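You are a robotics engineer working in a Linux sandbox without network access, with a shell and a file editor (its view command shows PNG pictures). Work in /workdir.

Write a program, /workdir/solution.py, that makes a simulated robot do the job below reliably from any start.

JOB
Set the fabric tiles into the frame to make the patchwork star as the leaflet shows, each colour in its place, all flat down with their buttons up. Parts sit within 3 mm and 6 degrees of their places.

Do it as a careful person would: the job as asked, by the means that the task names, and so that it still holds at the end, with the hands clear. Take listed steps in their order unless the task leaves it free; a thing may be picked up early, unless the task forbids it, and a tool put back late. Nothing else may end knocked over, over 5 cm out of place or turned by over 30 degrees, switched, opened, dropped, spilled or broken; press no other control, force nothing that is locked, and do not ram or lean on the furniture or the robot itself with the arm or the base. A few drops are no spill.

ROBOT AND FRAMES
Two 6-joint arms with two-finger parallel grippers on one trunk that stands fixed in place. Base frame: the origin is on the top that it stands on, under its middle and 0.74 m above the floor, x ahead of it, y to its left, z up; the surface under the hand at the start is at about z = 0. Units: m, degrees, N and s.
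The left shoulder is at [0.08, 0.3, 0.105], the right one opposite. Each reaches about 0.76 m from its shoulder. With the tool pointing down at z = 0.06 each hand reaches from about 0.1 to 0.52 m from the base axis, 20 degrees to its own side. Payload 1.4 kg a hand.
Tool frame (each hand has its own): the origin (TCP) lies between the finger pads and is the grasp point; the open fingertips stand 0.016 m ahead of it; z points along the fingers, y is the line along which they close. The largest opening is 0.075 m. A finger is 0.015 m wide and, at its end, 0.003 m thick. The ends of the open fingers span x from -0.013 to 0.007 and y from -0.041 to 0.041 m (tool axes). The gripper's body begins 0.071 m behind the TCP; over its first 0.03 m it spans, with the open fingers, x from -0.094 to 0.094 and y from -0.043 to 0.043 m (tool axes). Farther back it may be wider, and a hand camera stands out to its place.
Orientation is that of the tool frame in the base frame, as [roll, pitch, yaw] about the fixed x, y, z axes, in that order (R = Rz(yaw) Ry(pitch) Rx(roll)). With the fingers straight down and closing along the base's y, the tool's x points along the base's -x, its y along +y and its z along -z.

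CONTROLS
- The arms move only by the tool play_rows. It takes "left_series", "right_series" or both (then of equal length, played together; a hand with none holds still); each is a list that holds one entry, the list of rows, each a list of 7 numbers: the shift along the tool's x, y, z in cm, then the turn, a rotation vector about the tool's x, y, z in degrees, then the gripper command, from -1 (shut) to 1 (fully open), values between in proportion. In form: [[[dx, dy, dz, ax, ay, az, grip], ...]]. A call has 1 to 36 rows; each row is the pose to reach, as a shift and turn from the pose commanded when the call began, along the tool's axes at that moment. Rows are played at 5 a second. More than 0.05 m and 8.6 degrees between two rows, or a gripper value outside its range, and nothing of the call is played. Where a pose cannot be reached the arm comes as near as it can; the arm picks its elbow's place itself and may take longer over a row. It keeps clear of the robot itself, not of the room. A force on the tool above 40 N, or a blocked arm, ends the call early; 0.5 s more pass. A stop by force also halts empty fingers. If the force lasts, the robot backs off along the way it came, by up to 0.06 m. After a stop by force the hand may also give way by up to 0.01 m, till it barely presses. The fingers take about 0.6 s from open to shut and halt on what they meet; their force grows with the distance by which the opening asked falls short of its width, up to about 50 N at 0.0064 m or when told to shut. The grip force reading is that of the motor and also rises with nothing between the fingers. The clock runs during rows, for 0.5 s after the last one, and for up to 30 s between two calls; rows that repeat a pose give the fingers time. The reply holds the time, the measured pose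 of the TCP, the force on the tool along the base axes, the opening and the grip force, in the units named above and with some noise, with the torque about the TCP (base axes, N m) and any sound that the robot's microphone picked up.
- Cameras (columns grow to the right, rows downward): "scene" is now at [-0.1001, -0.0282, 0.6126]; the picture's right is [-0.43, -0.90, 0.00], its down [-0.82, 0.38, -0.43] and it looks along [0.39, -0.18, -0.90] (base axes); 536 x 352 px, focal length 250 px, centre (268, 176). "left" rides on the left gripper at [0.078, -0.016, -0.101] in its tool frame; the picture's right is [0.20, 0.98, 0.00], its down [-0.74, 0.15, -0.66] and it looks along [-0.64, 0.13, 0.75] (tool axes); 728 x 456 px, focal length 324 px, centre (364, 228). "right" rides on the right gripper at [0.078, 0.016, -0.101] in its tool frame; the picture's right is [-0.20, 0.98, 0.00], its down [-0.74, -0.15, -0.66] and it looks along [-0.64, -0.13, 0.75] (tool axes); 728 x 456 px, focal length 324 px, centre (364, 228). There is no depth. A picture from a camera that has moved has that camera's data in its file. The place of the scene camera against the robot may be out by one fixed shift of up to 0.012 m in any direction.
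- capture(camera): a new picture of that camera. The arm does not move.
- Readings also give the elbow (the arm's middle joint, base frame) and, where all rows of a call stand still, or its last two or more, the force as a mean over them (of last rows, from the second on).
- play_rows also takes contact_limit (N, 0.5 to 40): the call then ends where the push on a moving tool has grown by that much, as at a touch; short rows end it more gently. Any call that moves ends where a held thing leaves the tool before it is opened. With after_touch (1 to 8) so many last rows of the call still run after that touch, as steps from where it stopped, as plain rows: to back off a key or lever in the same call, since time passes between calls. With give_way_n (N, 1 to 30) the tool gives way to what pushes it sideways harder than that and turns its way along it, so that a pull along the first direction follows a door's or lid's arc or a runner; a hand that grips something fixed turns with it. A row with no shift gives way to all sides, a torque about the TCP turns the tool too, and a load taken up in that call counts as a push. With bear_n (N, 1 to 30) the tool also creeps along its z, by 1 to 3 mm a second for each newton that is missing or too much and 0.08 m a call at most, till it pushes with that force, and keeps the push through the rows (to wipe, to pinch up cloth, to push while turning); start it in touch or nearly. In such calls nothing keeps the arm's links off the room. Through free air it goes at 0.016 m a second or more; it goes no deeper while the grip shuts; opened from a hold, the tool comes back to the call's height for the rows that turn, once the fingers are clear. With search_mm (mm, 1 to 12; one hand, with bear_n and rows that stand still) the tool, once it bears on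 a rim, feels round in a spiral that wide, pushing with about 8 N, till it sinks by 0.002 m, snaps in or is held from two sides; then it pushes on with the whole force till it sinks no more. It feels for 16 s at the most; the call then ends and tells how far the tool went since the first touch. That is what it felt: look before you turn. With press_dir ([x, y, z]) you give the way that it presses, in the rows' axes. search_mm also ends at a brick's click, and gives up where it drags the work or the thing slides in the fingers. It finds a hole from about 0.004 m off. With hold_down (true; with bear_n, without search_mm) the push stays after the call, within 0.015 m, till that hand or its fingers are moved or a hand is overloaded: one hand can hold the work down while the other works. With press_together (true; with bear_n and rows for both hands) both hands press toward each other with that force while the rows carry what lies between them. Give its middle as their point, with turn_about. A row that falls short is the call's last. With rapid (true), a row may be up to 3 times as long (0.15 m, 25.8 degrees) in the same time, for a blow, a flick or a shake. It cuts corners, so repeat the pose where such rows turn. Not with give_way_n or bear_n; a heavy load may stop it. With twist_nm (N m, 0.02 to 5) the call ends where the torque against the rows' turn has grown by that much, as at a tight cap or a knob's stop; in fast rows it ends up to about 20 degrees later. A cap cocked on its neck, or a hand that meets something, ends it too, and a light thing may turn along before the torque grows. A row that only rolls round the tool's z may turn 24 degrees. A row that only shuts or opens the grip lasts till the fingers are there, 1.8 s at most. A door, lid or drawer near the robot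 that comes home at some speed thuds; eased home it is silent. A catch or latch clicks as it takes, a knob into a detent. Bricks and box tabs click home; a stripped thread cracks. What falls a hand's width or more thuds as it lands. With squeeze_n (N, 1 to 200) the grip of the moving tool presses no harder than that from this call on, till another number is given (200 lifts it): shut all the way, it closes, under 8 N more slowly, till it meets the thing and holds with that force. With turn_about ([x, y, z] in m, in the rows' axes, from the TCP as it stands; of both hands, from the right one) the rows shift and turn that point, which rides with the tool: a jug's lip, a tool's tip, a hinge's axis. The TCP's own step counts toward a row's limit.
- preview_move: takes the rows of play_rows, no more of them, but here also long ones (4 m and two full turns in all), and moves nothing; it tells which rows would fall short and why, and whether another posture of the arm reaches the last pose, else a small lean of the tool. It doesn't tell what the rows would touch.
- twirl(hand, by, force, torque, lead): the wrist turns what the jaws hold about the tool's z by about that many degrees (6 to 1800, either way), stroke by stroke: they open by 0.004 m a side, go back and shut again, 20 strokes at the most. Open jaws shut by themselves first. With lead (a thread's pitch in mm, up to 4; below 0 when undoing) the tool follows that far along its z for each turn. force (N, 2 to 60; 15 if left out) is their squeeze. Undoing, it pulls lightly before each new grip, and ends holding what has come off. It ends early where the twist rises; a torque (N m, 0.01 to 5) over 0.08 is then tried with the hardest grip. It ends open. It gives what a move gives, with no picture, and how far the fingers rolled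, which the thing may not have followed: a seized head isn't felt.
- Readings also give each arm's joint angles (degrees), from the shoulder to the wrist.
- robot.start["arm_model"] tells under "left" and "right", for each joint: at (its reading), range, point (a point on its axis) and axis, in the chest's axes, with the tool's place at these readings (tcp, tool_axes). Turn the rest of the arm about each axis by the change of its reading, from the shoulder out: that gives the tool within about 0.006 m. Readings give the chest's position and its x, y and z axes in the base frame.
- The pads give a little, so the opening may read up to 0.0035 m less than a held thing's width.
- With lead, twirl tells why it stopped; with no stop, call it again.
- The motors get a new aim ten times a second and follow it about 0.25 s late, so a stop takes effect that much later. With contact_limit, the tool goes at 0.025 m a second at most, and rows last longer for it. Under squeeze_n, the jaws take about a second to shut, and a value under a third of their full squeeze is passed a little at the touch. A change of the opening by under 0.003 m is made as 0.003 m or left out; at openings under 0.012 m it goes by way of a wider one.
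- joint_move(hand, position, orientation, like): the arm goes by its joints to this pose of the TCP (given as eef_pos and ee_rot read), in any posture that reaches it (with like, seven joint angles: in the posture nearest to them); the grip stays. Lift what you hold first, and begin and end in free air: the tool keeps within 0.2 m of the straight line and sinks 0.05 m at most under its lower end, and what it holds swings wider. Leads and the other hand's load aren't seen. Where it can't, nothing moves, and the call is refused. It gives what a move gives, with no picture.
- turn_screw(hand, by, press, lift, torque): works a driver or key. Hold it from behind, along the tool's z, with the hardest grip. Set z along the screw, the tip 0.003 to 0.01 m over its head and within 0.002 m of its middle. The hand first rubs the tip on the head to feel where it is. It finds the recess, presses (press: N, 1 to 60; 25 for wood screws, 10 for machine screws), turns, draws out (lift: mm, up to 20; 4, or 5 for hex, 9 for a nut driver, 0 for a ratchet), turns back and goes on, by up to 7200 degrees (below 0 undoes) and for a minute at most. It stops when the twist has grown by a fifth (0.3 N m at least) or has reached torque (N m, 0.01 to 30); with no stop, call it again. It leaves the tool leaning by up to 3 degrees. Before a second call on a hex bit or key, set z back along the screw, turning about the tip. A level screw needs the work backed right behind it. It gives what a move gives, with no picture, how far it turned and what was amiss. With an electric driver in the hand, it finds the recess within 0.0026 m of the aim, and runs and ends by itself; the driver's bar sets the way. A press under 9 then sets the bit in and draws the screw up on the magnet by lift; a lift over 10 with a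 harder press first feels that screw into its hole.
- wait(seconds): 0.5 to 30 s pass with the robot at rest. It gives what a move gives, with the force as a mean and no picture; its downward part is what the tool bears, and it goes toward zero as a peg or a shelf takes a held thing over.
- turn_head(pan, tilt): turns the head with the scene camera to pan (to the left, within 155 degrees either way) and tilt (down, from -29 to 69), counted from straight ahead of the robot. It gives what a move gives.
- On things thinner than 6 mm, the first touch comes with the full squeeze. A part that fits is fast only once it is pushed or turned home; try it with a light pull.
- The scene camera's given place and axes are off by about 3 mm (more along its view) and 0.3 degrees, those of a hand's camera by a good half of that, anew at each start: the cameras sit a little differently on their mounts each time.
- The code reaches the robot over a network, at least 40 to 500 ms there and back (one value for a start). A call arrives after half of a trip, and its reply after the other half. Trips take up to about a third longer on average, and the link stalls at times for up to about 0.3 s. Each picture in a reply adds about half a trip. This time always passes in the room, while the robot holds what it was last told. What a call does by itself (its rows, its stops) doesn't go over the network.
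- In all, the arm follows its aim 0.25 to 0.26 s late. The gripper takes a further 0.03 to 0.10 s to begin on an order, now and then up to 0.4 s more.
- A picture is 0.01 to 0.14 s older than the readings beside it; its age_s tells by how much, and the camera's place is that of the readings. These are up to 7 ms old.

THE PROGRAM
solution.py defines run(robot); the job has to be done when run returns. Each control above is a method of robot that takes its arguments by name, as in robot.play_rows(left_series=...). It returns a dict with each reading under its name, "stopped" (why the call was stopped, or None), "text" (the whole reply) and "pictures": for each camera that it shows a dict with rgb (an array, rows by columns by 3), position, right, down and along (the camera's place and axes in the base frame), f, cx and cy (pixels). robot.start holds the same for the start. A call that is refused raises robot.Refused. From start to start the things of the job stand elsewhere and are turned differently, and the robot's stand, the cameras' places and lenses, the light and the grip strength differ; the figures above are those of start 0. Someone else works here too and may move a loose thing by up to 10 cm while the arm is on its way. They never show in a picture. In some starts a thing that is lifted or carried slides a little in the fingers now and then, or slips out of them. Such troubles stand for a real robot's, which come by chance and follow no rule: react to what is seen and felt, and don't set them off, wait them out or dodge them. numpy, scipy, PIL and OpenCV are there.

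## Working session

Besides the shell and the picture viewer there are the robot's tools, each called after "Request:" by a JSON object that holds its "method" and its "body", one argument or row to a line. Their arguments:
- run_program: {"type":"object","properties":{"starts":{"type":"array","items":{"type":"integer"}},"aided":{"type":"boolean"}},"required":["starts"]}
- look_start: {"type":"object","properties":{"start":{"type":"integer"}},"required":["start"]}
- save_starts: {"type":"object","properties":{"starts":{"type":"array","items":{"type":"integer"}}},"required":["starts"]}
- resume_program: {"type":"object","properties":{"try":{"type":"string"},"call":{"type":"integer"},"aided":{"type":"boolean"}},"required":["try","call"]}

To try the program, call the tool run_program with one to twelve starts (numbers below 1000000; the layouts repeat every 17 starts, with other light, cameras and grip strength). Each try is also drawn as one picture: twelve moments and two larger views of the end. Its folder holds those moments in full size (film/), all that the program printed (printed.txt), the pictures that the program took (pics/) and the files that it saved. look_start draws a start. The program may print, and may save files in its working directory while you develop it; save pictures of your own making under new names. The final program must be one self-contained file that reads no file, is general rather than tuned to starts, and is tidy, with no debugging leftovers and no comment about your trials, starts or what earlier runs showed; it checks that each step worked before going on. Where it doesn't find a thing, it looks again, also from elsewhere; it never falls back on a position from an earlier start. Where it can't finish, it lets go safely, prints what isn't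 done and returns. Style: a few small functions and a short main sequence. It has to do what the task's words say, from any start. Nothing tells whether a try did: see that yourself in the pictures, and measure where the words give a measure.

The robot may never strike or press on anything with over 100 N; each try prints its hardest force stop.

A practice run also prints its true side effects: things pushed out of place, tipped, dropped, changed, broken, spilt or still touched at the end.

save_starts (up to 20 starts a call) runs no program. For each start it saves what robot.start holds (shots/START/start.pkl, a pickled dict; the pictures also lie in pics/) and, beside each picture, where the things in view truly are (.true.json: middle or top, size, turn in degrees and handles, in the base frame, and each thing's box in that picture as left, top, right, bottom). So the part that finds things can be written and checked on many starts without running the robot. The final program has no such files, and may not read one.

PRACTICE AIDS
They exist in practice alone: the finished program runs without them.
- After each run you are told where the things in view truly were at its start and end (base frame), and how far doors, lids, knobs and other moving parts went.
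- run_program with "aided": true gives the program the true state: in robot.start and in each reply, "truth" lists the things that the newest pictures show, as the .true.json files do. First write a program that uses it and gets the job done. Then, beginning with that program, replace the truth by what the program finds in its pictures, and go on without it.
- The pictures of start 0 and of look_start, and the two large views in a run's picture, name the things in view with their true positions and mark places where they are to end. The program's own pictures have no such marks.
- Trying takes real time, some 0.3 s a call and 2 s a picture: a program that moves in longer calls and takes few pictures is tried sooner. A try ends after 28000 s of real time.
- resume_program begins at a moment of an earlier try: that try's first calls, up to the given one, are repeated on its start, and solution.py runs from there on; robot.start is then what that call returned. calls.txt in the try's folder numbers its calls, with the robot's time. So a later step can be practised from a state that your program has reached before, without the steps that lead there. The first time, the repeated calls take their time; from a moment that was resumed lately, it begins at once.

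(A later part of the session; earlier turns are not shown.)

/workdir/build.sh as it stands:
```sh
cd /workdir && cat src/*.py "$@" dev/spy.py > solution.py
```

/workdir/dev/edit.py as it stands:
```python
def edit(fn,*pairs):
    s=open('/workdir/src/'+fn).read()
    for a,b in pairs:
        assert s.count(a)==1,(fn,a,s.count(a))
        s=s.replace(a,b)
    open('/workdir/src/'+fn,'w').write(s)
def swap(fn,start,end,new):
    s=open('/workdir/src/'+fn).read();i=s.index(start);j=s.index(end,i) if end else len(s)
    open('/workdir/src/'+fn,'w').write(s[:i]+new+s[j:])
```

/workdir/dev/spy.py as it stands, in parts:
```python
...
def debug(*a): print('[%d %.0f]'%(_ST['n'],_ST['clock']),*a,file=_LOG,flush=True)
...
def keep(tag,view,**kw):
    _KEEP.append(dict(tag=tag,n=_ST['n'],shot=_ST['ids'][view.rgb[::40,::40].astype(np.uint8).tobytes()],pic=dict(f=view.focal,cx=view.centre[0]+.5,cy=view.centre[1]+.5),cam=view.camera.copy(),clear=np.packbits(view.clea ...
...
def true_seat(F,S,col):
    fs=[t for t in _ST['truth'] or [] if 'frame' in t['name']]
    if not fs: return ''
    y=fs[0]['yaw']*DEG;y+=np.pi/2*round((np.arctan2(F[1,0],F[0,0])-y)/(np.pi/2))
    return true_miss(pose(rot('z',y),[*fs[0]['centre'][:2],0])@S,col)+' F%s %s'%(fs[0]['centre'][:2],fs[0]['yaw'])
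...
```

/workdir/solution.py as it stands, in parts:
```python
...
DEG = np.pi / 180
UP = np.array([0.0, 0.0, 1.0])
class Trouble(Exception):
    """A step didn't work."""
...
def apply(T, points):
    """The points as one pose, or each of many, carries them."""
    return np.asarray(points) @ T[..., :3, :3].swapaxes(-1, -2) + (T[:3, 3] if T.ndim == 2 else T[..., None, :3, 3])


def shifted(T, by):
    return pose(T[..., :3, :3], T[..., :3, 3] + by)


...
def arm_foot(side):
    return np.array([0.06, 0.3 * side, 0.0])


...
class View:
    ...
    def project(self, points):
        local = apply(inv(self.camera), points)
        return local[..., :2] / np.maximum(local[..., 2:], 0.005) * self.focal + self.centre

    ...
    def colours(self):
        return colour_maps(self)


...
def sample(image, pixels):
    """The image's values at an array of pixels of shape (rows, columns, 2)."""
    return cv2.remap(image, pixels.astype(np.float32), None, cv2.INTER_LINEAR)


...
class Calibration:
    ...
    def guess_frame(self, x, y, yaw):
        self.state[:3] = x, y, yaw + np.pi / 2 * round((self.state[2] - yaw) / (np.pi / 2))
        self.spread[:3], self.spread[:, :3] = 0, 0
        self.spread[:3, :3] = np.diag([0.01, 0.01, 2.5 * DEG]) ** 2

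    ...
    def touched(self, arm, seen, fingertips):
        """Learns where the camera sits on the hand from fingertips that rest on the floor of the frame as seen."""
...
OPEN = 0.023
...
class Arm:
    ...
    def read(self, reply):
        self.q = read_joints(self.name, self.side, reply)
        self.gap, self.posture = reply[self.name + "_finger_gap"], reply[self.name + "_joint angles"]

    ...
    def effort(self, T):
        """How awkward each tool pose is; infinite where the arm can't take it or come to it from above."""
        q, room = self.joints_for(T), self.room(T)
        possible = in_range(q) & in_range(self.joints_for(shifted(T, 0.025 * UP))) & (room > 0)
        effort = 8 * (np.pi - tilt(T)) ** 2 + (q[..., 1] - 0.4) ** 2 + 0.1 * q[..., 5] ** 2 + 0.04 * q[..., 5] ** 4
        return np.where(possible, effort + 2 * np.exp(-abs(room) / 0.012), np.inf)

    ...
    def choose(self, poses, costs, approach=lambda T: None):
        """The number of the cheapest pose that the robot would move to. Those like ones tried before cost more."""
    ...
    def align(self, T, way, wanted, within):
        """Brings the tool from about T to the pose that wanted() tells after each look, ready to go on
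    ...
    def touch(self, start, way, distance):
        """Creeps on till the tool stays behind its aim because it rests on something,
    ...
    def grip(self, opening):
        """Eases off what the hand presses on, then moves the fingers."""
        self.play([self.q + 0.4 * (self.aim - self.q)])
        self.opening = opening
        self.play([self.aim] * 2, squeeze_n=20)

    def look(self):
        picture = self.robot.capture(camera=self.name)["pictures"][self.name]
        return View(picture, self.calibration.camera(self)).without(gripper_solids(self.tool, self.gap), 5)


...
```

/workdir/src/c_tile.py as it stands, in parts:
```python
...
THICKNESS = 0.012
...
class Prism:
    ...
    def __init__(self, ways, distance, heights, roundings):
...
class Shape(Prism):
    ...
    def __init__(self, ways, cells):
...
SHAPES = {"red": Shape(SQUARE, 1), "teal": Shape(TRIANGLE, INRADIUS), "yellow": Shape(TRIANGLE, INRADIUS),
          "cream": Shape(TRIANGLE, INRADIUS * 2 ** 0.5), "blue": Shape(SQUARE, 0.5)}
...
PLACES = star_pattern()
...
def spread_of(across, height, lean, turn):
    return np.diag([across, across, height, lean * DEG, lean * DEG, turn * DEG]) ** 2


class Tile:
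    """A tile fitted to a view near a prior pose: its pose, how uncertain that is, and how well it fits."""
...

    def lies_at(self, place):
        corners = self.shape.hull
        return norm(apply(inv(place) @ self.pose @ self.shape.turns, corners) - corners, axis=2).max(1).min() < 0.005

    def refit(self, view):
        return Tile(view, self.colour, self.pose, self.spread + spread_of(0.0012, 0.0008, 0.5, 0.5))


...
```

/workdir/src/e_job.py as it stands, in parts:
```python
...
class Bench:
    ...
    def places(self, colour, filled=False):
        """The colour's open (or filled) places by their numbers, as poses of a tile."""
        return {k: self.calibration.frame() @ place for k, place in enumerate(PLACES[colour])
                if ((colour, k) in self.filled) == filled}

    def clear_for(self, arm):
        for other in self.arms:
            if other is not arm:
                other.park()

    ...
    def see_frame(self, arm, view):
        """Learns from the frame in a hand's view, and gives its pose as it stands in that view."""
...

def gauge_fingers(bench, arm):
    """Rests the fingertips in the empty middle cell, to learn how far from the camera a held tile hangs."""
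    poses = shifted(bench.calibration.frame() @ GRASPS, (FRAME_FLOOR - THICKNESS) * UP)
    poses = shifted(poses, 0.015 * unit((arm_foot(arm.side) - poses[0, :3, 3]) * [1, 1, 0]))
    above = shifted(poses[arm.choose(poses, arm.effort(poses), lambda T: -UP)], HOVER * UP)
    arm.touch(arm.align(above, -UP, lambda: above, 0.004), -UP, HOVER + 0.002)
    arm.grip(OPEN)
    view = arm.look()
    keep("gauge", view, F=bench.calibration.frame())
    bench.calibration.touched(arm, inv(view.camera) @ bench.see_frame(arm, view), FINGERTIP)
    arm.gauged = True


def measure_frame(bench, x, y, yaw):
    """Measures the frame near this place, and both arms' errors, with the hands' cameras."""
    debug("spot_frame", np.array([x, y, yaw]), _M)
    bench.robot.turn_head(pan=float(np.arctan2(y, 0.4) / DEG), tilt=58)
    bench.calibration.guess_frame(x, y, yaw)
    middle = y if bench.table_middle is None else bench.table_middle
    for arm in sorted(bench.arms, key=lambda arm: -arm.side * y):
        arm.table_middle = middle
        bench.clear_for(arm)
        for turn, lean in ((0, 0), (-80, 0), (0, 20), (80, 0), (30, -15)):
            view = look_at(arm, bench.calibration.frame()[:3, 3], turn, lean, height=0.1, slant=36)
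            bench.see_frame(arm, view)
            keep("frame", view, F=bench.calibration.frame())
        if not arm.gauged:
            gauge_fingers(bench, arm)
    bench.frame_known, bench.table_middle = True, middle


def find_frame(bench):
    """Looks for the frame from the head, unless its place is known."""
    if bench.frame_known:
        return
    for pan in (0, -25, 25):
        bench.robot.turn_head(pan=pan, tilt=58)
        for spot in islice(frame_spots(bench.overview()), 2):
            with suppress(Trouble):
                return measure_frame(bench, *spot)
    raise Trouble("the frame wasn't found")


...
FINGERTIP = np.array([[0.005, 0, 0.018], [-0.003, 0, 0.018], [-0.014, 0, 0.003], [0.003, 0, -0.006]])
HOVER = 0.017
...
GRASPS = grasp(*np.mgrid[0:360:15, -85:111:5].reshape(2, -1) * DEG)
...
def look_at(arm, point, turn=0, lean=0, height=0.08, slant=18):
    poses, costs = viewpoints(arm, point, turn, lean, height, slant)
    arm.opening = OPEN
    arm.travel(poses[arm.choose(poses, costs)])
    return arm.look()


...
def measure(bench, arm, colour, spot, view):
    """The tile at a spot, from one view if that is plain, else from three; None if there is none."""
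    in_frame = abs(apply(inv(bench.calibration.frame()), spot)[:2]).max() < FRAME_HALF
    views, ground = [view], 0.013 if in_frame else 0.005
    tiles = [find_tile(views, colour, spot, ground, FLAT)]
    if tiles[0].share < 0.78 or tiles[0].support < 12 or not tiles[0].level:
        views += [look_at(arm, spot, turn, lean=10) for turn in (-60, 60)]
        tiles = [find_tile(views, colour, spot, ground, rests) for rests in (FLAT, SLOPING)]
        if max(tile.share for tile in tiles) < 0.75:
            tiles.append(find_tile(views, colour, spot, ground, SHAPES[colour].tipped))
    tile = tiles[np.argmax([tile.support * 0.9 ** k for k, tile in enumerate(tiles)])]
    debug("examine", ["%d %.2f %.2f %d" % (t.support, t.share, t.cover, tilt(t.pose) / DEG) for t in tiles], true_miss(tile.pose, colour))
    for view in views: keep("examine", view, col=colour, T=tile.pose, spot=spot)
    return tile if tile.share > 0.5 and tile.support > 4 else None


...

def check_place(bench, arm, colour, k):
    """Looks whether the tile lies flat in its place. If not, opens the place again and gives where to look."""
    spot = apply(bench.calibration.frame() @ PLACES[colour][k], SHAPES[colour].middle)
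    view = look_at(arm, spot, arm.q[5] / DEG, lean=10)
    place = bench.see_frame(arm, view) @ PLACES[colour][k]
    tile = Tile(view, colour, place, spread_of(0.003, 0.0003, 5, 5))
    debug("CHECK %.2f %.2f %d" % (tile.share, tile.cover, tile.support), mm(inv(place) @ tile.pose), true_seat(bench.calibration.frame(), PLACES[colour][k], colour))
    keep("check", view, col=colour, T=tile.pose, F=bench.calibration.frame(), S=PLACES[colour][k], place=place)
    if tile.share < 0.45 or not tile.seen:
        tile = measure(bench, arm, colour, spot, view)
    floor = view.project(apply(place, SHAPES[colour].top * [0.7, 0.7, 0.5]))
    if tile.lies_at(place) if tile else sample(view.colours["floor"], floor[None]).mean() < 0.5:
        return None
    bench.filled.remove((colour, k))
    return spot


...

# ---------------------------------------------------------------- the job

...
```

```bash
cd /workdir && cat > /tmp/ed.py <<'EOF'
exec(open('/workdir/dev/edit.py').read())
swap('e_job.py','def gauge_fingers','def find_frame','''def gauge_fingers(bench, arm):
    """Once per arm: rests the fingertips in an empty square cell, to learn how far from the camera a held tile hangs."""
    cells = [PLACES[colour][k] for colour in ("red", "blue") for k in bench.places(colour)]
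    if arm.gauged or not cells:
        return
    stands = shifted(np.array(cells)[:, None] @ GRASPS, -THICKNESS * UP).reshape(-1, 4, 4)
    poses = bench.calibration.frame() @ stands
    costs = arm.effort(poses) + 20 * norm(stands[:, :2, 3], axis=1)
    above = shifted(stands[arm.choose(poses, costs, lambda T: -UP)], HOVER * UP)

    def wanted():
        bench.see_frame(arm, arm.look())
        return bench.calibration.frame() @ above

    arm.touch(arm.align(bench.calibration.frame() @ above, -UP, wanted, 0.0025), -UP, HOVER + 0.002)
    arm.grip(OPEN)
    view = arm.look()
    keep("gauge", view, F=bench.calibration.frame())
    bench.calibration.touched(arm, inv(view.camera) @ bench.see_frame(arm, view), FINGERTIP)
    arm.gauged = True


def study_frame(bench, arm):
    """Measures the frame, and the arm's errors, with the hand's camera from several sides."""
    bench.clear_for(arm)
    for turn, lean in ((0, 0), (-80, 0), (0, 20), (80, 0), (30, -15)):
        bench.see_frame(arm, look_at(arm, bench.calibration.frame()[:3, 3], turn, lean, height=0.1, slant=36))


def measure_frame(bench, x, y, yaw):
    """Measures the frame near this place with the nearer arm, and with the other as far as that reaches."""
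    debug("spot_frame", np.array([x, y, yaw]), _M)
    bench.robot.turn_head(pan=float(np.arctan2(y, 0.4) / DEG), tilt=58)
    bench.calibration.guess_frame(x, y, yaw)
    near, far = sorted(bench.arms, key=lambda arm: -arm.side * y)
    near.table_middle = far.table_middle = y if bench.table_middle is None else bench.table_middle
    study_frame(bench, near)
    bench.frame_known, bench.table_middle = True, near.table_middle
    with suppress(Trouble):
        gauge_fingers(bench, near)
    with suppress(Trouble):
        study_frame(bench, far)
        gauge_fingers(bench, far)


''')
swap('e_job.py','def check_place','# ---------------------------------------------------------------- the job','''def look_round(bench, arm, spot, turns, **aim):
    """Views of a spot from several sides, each with the frame's pose in it."""
    views = (look_at(arm, spot, turn, **aim) for turn in turns)
    return [(view, bench.see_frame(arm, view)) for view in views]


def lies_flat(sights, colour, k):
    """Whether the tile is down in its place, which only views from two sides can tell; None unless two show it."""
    T, spread, shown = PLACES[colour][k], spread_of(0.003, 0.003, 5, 5), 0
    for view, frame in sights:
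        tile = Tile(view, colour, frame @ T, spread)
        T, spread = inv(frame) @ tile.pose, tile.spread + spread_of(0.0003, 0.0003, 0.3, 0.3)
        shown += tile.seen and tile.share > 0.45
        keep("check" if len(sights) < 3 else "inspect", view, col=colour, T=tile.pose, F=frame, S=PLACES[colour][k])
    debug("CHECK" if len(sights) < 3 else "inspect", "%s %d shown %d off %.1f" % (colour, k, shown, 1000 * tile.distance_to(frame @ PLACES[colour][k])), true_seat(frame, PLACES[colour][k], colour))
    return tile.lies_at(frame @ PLACES[colour][k]) if shown > 1 else None


def check_place(bench, arm, colour, k):
    """Looks whether the tile lies flat in its place. If not, opens the place again and gives where to look."""
    spot, roll = apply(bench.places(colour, filled=True)[k], SHAPES[colour].middle), arm.q[5] / DEG
    sights = look_round(bench, arm, spot, (roll, roll - np.copysign(130, roll)), lean=10)
    good = lies_flat(sights, colour, k)
    if good is None:
        view, place = sights[-1][0], sights[-1][1] @ PLACES[colour][k]
        floor = sample(view.colours["floor"], view.project(apply(place, SHAPES[colour].top * [0.7, 0.7, 0.5]))[None])
        tile = measure(bench, arm, colour, spot, view)
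        good = tile.lies_at(place) if tile else floor.mean() < 0.5
    if good:
        return None
    debug("REOPENED")
    bench.filled.remove((colour, k))
    return spot


def inspect(bench):
    """Looks the whole frame over, and takes a closer look at every tile that doesn't plainly lie in its place."""
    middle = bench.calibration.frame()[:3, 3]
    arm = min(bench.arms, key=lambda arm: norm(middle - arm_foot(arm.side)))
    bench.clear_for(arm)
    sights = look_round(bench, arm, middle, (-100, 0, 100), lean=5, height=0.13, slant=27)
    for colour, k in sorted(bench.filled):
        if not lies_flat(sights, colour, k):
            spot = check_place(bench, arm, colour, k)
            bench.leads[colour] += [] if spot is None else [spot]


''')
edit('e_job.py',("    if tiles[0].share < 0.78 or tiles[0].support < 12 or not tiles[0].level:","    if in_frame or tiles[0].share < 0.78 or tiles[0].support < 12 or not tiles[0].level:"))
swap('c_tile.py','    def lies_at','    def refit','''    def distance_to(self, place):
        """How far its farthest corner lies from where it would in a place."""
        corners = self.shape.hull
        return norm(apply(inv(place) @ self.pose @ self.shape.turns, corners) - corners, axis=2).max(1).min()

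    def lies_at(self, place):
        return self.distance_to(place) < 0.004

''')
EOF
python3 /tmp/ed.py && cat dev/digest.py && cat >> dev/spy.py <<'EOF'
Trouble.__init__=lambda self,*a:(Exception.__init__(self,*a),debug('raise',*a))[0]
EOF
sh build.sh && python3 -c "
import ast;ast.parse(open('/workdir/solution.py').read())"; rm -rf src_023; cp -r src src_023
```

```text
import sys,re,glob
_print=print
def print(*a):
    t=re.sub(r'p{5,}',lambda m:'p*%d'%len(m[0]),' '.join(a))
    if not re.fullmatch(r'\d+ \d+s \w+ . \S+ E\([^)]*\)p*( down| s-?[01]\.\d C(\.[6-9].|\.00))|',t): _print(t)
for run in sys.argv[1:]:
  for d in sorted(glob.glob('/workdir/runs/'+run)):
    print('##',d);cur=''
    for l in open(d+'/debug.txt'):
        n,t,r=re.match(r'\[(\d+) (\d+)\] (.*)',l).groups()
        if r.startswith('====='):
            print(cur);w=r.replace('[','').replace(']','').split();cur='%s %ss %s %s %s,%s'%(n,t,w[1],w[2][0],w[3],w[4])
        elif r.startswith('examine'): cur+=' E('+'|'.join('%s %s %s'%(a,b[1:] if b[0]=='0' else b,d) for a,b,c,d in (x.split() for x in re.findall(r"'([^']*)'",r)))+')'
        elif r.startswith('sunk'): cur+=' s'+r.split()[1]
        elif r.startswith('CHECK'): cur+=' C'+r.split()[1][1:]
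        elif r.startswith('TROUBLE'): cur+=' T%s:'%n+r[8:50]
        elif r.startswith('set down'): cur+=' down'
        elif r.startswith('preview'): cur+='p'
        elif r.startswith(('TEXT','REFUSED')) and not re.fullmatch(r"TEXT \w+ \['stops so far: \d+'\]",r): cur+=' X%s:'%n+re.sub(r'.*approached as far as the arm can.*?: .*?: ','',r[15:])[:45]
        elif r.endswith('WIDE'): cur+=' W'+r.split()[1][1:]
        elif r.startswith('SLIPPED'): cur+=' SLIP'
        elif r.startswith('reached'): cur+=' air'
        elif r.startswith('spot_frame'): cur+=' FRAME'
    print(cur)
```

```bash
cd /workdir && python3 - <<'EOF'
s=open('dev/digest.py').read()
s=s.replace("elif r.startswith('CHECK'): cur+=' C'+r.split()[1][1:]","elif r.startswith('CHECK'): w=r.split();cur+=' C'+w[6]+('' if w[4]=='2' else '?')\n        elif r.startswith('inspect'):\n            w=r.split()\n            if int(w[4])<2 or float(w[6])>4: cur+=' I%s%s:%s/%s'%(w[1][0],w[2],w[4],w[6])\n        elif r.startswith(('GAUGE','REOPENED')): cur+=' '+' '.join(r.split()[:3])\n        elif r.startswith('raise'): cur+=' R%s:'%n+r[6:40]")
s=s.replace("        elif r.startswith('TROUBLE'): cur+=' T%s:'%n+r[8:50]\n","")
s=s.replace(r"C(\.[6-9].|\.00))|",r"C[0-2]\.\d)|")
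open('dev/digest.py','w').write(s)
EOF
python3 dev/digest.py 022_start32 | cut -c1-100 | head -3
```

```text
## /workdir/runs/022_start32
 FRAME GAUGE right 2.72 FRAME W.21 FRAME FRAME W.22 FRAME FRAME W.22 FRAME FRAME W.24 FRAME FRAME W.
```

Request:
{"method": "run_program", "body": {
  "starts": [32,46,47,48,49,50],
  "aided": true
}}

```text
start 32: the program ran to its end; ended at 1161 s after 719 calls; force stops 0; side effects: none; picture: runs/023_start32/film.png
truly, at the start (base frame, m): patchwork frame middle [0.322, -0.213, 0.009], turned -89.0 degrees; large square tile middle [0.445, 0.01, 0.02], turned -84.0 degrees; large triangle tile middle [0.531, 0.139, 0.018], turned -135.0 degrees; small triangle tile middle [0.309, 0.167, 0.02], turned -25.0 degrees; small triangle tile middle [0.129, 0.096, 0.012], turned 13.0 degrees; small square tile middle [0.323, -0.055, 0.02], turned -101.0 degrees; large triangle tile middle [0.385, 0.199, 0.02], turned -8.0 degrees; small triangle tile middle [0.147, -0.022, 0.012], turned 127.0 degrees; small triangle tile middle [0.035, 0.09, 0.012], turned -157.0 degrees; small square tile middle [0.236, 0.126, 0.02], turned 40.0 degrees; large triangle tile middle [0.452, -0.389, 0.02], turned 75.0 degrees; small triangle tile middle [0.112, -0.52, 0.012], turned -77.0 degrees; small triangle tile middle [0.317, -0.597, 0.02], turned -90.0 degrees; small square tile middle [0.331, -0.518, 0.02], turned -142.0 degrees; large triangle tile middle [0.432, -0.543, 0.02], turned -127.0 degrees; small triangle tile middle [0.187, -0.484, 0.016], turned -164.0 degrees
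truly, at the end (base frame, m): patchwork frame middle [0.322, -0.213, 0.009], turned -89.0 degrees; large square tile middle [0.322, -0.213, 0.022], turned 1.0 degrees; large triangle tile middle [0.324, -0.3, 0.022], turned -134.0 degrees; small triangle tile middle [0.349, -0.279, 0.022], turned -179.0 degrees; small triangle tile middle [0.388, -0.236, 0.022], turned 1.0 degrees; small square tile middle [0.393, -0.281, 0.022], turned -178.0 degrees; large triangle tile middle [0.409, -0.21, 0.022], turned -44.0 degrees; small triangle tile middle [0.296, -0.148, 0.022], turned 2.0 degrees; small triangle tile middle [0.346, -0.146, 0.022], turned 92.0 degrees; small square tile middle [0.389, -0.142, 0.022], turned 91.0 degrees; large triangle tile middle [0.32, -0.125, 0.022], turned 47.0 degrees; small triangle tile middle [0.387, -0.185, 0.022], turned -89.0 degrees; small triangle tile middle [0.297, -0.279, 0.022], turned -89.0 degrees; small square tile middle [0.254, -0.284, 0.022], turned -89.0 degrees; large triangle tile middle [0.235, -0.214, 0.022], turned 136.0 degrees; small triangle tile middle [0.256, -0.241, 0.022], turned 92.0 degrees
The star is complete.

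start 46: the program ran to its end; ended at 1127 s after 698 calls; force stops 0; side effects: none; picture: runs/023_start46/film.png
truly, at the start (base frame, m): patchwork frame middle [0.271, -0.219, 0.009], turned 87.0 degrees; large square tile middle [0.462, -0.032, 0.02], turned 165.0 degrees; large triangle tile middle [0.484, 0.214, 0.02], turned 92.0 degrees; small triangle tile middle [0.317, 0.194, 0.02], turned -83.0 degrees; small triangle tile middle [0.307, 0.135, 0.02], turned 59.0 degrees; small square tile middle [0.428, 0.07, 0.02], turned 64.0 degrees; large triangle tile middle [0.409, 0.188, 0.02], turned 107.0 degrees; small triangle tile middle [0.141, -0.007, 0.012], turned -167.0 degrees; small triangle tile middle [0.195, 0.204, 0.018], turned -153.0 degrees; small square tile middle [0.194, 0.079, 0.018], turned -62.0 degrees; large triangle tile middle [0.454, -0.321, 0.017], turned 114.0 degrees; small triangle tile middle [0.294, -0.639, 0.02], turned -156.0 degrees; small triangle tile middle [0.11, -0.561, 0.012], turned 156.0 degrees; small square tile middle [0.389, -0.524, 0.02], turned 117.0 degrees; large triangle tile middle [0.46, -0.614, 0.02], turned 160.0 degrees; small triangle tile middle [0.202, -0.478, 0.02], turned 176.0 degrees
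truly, at the end (base frame, m): patchwork frame middle [0.271, -0.219, 0.009], turned 87.0 degrees; large square tile middle [0.27, -0.22, 0.022], turned -93.0 degrees; large triangle tile middle [0.358, -0.224, 0.022], turned -48.0 degrees; small triangle tile middle [0.293, -0.286, 0.022], turned 176.0 degrees; small triangle tile middle [0.335, -0.248, 0.022], turned -3.0 degrees; small square tile middle [0.343, -0.154, 0.022], turned 87.0 degrees; large triangle tile middle [0.276, -0.132, 0.022], turned 42.0 degrees; small triangle tile middle [0.203, -0.242, 0.022], turned 88.0 degrees; small triangle tile middle [0.299, -0.155, 0.022], turned 87.0 degrees; small square tile middle [0.336, -0.292, 0.022], turned -93.0 degrees; large triangle tile middle [0.266, -0.306, 0.022], turned -138.0 degrees; small triangle tile middle [0.337, -0.198, 0.022], turned -93.0 degrees; small triangle tile middle [0.241, -0.283, 0.022], turned -93.0 degrees; small square tile middle [0.205, -0.146, 0.022], turned 177.0 degrees; large triangle tile middle [0.183, -0.215, 0.022], turned 133.0 degrees; small triangle tile middle [0.247, -0.152, 0.022], turned -3.0 degrees
The star is complete.

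start 47: the program ran to its end; ended at 1297 s after 671 calls; force stops 0; side effects: none; picture: runs/023_start47/film.png
truly, at the start (base frame, m): patchwork frame middle [0.355, -0.018, 0.009], turned -6.0 degrees; large square tile middle [0.419, 0.183, 0.02], turned -162.0 degrees; large triangle tile middle [0.386, 0.409, 0.02], turned -173.0 degrees; small triangle tile middle [0.243, 0.267, 0.02], turned 74.0 degrees; small square tile middle [0.437, 0.329, 0.02], turned 171.0 degrees; large triangle tile middle [0.52, 0.277, 0.019], turned 175.0 degrees; small triangle tile middle [0.178, 0.23, 0.012], turned -57.0 degrees; small triangle tile middle [0.128, 0.146, 0.012], turned -141.0 degrees; small square tile middle [0.193, 0.333, 0.018], turned 0.0 degrees; large triangle tile middle [0.419, -0.218, 0.02], turned 159.0 degrees; small triangle tile middle [0.232, -0.201, 0.02], turned -41.0 degrees; small triangle tile middle [0.283, -0.383, 0.02], turned 106.0 degrees; small square tile middle [0.335, -0.29, 0.02], turned -91.0 degrees; large triangle tile middle [0.451, -0.345, 0.02], turned -47.0 degrees; small triangle tile middle [0.178, -0.313, 0.016], turned 40.0 degrees; small triangle tile middle [0.175, -0.124, 0.012], turned -71.0 degrees
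truly, at the end (base frame, m): patchwork frame middle [0.355, -0.018, 0.009], turned -6.0 degrees; large square tile middle [0.356, -0.017, 0.022], turned 174.0 degrees; large triangle tile middle [0.442, -0.026, 0.022], turned -50.0 degrees; small triangle tile middle [0.335, 0.052, 0.022], turned -5.0 degrees; small triangle tile middle [0.388, 0.046, 0.022], turned 84.0 degrees; small square tile middle [0.293, 0.058, 0.022], turned 85.0 degrees; large triangle tile middle [0.363, 0.069, 0.022], turned 40.0 degrees; small triangle tile middle [0.423, 0.002, 0.022], turned -95.0 degrees; small triangle tile middle [0.292, 0.015, 0.022], turned 174.0 degrees; small square tile middle [0.43, 0.045, 0.022], turned 174.0 degrees; large triangle tile middle [0.346, -0.105, 0.022], turned -140.0 degrees; small triangle tile middle [0.287, -0.037, 0.022], turned 84.0 degrees; small triangle tile middle [0.418, -0.049, 0.022], turned -4.0 degrees; small square tile middle [0.28, -0.08, 0.022], turned -5.0 degrees; large triangle tile middle [0.267, -0.011, 0.022], turned 130.0 degrees; small triangle tile middle [0.374, -0.086, 0.022], turned 175.0 degrees
The star is complete.

start 48: the program ran to its end; ended at 1532 s after 915 calls; force stops 0; side effects: none; picture: runs/023_start48/film.png
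truly, at the start (base frame, m): patchwork frame middle [0.329, -0.2, 0.009], turned -90.0 degrees; large square tile middle [0.445, 0.01, 0.02], turned -84.0 degrees; large triangle tile middle [0.511, 0.182, 0.02], turned -136.0 degrees; small triangle tile middle [0.201, 0.207, 0.023], turned -38.0 degrees; small triangle tile middle [0.117, 0.073, 0.012], turned -103.0 degrees; small square tile middle [0.354, 0.032, 0.02], turned 15.0 degrees; large triangle tile middle [0.397, 0.113, 0.02], turned -119.0 degrees; small triangle tile middle [0.241, 0.006, 0.02], turned -95.0 degrees; small triangle tile middle [0.104, -0.028, 0.012], turned -124.0 degrees; small square tile middle [0.297, 0.138, 0.02], turned 91.0 degrees; large triangle tile middle [0.49, -0.425, 0.02], turned -44.0 degrees; small triangle tile middle [0.092, -0.458, 0.012], turned 101.0 degrees; small square tile middle [0.32, -0.511, 0.02], turned 82.0 degrees; large triangle tile middle [0.41, -0.596, 0.02], turned -106.0 degrees; small triangle tile middle [0.241, -0.387, 0.02], turned -92.0 degrees; small square tile middle [0.295, -0.345, 0.019], turned -97.0 degrees
truly, at the end (base frame, m): patchwork frame middle [0.266, -0.184, 0.009], turned -90.0 degrees; large square tile middle [0.265, -0.184, 0.022], turned 0.0 degrees; large triangle tile middle [0.177, -0.183, 0.022], turned 135.0 degrees; small triangle tile middle [0.332, -0.16, 0.022], turned -90.0 degrees; small triangle tile middle [0.291, -0.119, 0.022], turned 90.0 degrees; small square tile middle [0.335, -0.115, 0.022], turned 0.0 degrees; large triangle tile middle [0.267, -0.096, 0.022], turned 44.0 degrees; small triangle tile middle [0.291, -0.25, 0.022], turned 179.0 degrees; small triangle tile middle [0.2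, -0.158, 0.022], turned -180.0 degrees; small square tile middle [0.198, -0.115, 0.022], turned 91.0 degrees; large triangle tile middle [0.353, -0.185, 0.022], turned -45.0 degrees; small triangle tile middle [0.2, -0.209, 0.022], turned 90.0 degrees; small triangle tile middle [0.332, -0.211, 0.022], turned -1.0 degrees; small square tile middle [0.196, -0.253, 0.022], turned 90.0 degrees; large triangle tile middle [0.264, -0.272, 0.022], turned -135.0 degrees; small triangle tile middle [0.24, -0.117, 0.022], turned -1.0 degrees
The star is complete.

start 49: the program ran to its end; ended at 1422 s after 858 calls; force stops 0; side effects: none; picture: runs/023_start49/film.png
truly, at the start (base frame, m): patchwork frame middle [0.322, -0.213, 0.009], turned -89.0 degrees; large square tile middle [0.445, 0.01, 0.02], turned -84.0 degrees; large triangle tile middle [0.531, 0.139, 0.018], turned -135.0 degrees; small triangle tile middle [0.309, 0.167, 0.02], turned -25.0 degrees; small triangle tile middle [0.129, 0.096, 0.012], turned 13.0 degrees; small square tile middle [0.323, -0.055, 0.02], turned -101.0 degrees; large triangle tile middle [0.385, 0.199, 0.02], turned -8.0 degrees; small triangle tile middle [0.147, -0.022, 0.012], turned 127.0 degrees; small triangle tile middle [0.035, 0.09, 0.012], turned -157.0 degrees; small square tile middle [0.236, 0.126, 0.02], turned 40.0 degrees; large triangle tile middle [0.452, -0.389, 0.02], turned 75.0 degrees; small triangle tile middle [0.112, -0.52, 0.012], turned -77.0 degrees; small triangle tile middle [0.317, -0.597, 0.02], turned -90.0 degrees; small square tile middle [0.331, -0.518, 0.02], turned -142.0 degrees; large triangle tile middle [0.432, -0.543, 0.02], turned -127.0 degrees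; small triangle tile middle [0.187, -0.484, 0.016], turned -164.0 degrees
truly, at the end (base frame, m): patchwork frame middle [0.322, -0.213, 0.009], turned -89.0 degrees; large square tile middle [0.322, -0.214, 0.022], turned 1.0 degrees; large triangle tile middle [0.235, -0.215, 0.022], turned 137.0 degrees; small triangle tile middle [0.349, -0.278, 0.022], turned -180.0 degrees; small triangle tile middle [0.388, -0.237, 0.022], turned 2.0 degrees; small square tile middle [0.392, -0.28, 0.022], turned -177.0 degrees; large triangle tile middle [0.411, -0.211, 0.022], turned -44.0 degrees; small triangle tile middle [0.295, -0.148, 0.022], turned 2.0 degrees; small triangle tile middle [0.347, -0.147, 0.022], turned 92.0 degrees; small square tile middle [0.389, -0.142, 0.022], turned 91.0 degrees; large triangle tile middle [0.32, -0.125, 0.022], turned 46.0 degrees; small triangle tile middle [0.387, -0.186, 0.022], turned -89.0 degrees; small triangle tile middle [0.297, -0.279, 0.022], turned -89.0 degrees; small square tile middle [0.255, -0.283, 0.022], turned -88.0 degrees; large triangle tile middle [0.324, -0.3, 0.022], turned -133.0 degrees; small triangle tile middle [0.257, -0.239, 0.022], turned 92.0 degrees
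The star is complete.

start 50: the program ran to its end; ended at 1136 s after 714 calls; force stops 0; side effects: none; picture: runs/023_start50/film.png
truly, at the start (base frame, m): patchwork frame middle [0.343, 0.084, 0.009], turned -89.0 degrees; large square tile middle [0.459, 0.271, 0.02], turned -72.0 degrees; large triangle tile middle [0.505, 0.521, 0.02], turned -35.0 degrees; small triangle tile middle [0.317, 0.494, 0.02], turned -83.0 degrees; small triangle tile middle [0.264, 0.369, 0.02], turned -157.0 degrees; small square tile middle [0.325, 0.285, 0.02], turned -88.0 degrees; large triangle tile middle [0.415, 0.456, 0.02], turned -178.0 degrees; small triangle tile middle [0.261, 0.282, 0.02], turned 120.0 degrees; small triangle tile middle [0.224, 0.453, 0.02], turned 172.0 degrees; large triangle tile middle [0.478, -0.11, 0.02], turned -57.0 degrees; small triangle tile middle [0.317, -0.083, 0.02], turned -85.0 degrees; small triangle tile middle [0.024, -0.126, 0.012], turned -97.0 degrees; small square tile middle [0.329, -0.142, 0.02], turned -77.0 degrees; large triangle tile middle [0.395, -0.272, 0.02], turned 161.0 degrees; small triangle tile middle [0.219, -0.226, 0.02], turned 167.0 degrees; small triangle tile middle [0.196, -0.072, 0.012], turned -42.0 degrees
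truly, at the end (base frame, m): patchwork frame middle [0.343, 0.084, 0.009], turned -89.0 degrees; large square tile middle [0.343, 0.085, 0.022], turned -89.0 degrees; large triangle tile middle [0.431, 0.086, 0.022], turned -44.0 degrees; small triangle tile middle [0.315, 0.15, 0.022], turned 2.0 degrees; small triangle tile middle [0.409, 0.06, 0.022], turned 1.0 degrees; small square tile middle [0.274, 0.014, 0.022], turned -179.0 degrees; large triangle tile middle [0.341, 0.171, 0.022], turned 46.0 degrees; small triangle tile middle [0.278, 0.057, 0.022], turned 92.0 degrees; small triangle tile middle [0.368, 0.151, 0.022], turned 92.0 degrees; small square tile middle [0.411, 0.155, 0.022], turned 1.0 degrees; large triangle tile middle [0.254, 0.081, 0.022], turned 136.0 degrees; small triangle tile middle [0.408, 0.111, 0.022], turned -88.0 degrees; small triangle tile middle [0.276, 0.108, 0.022], turned -179.0 degrees; small square tile middle [0.413, 0.016, 0.022], turned 2.0 degrees; large triangle tile middle [0.343, -0.004, 0.022], turned -134.0 degrees; small triangle tile middle [0.37, 0.018, 0.022], turned -179.0 degrees
The star is complete.
```

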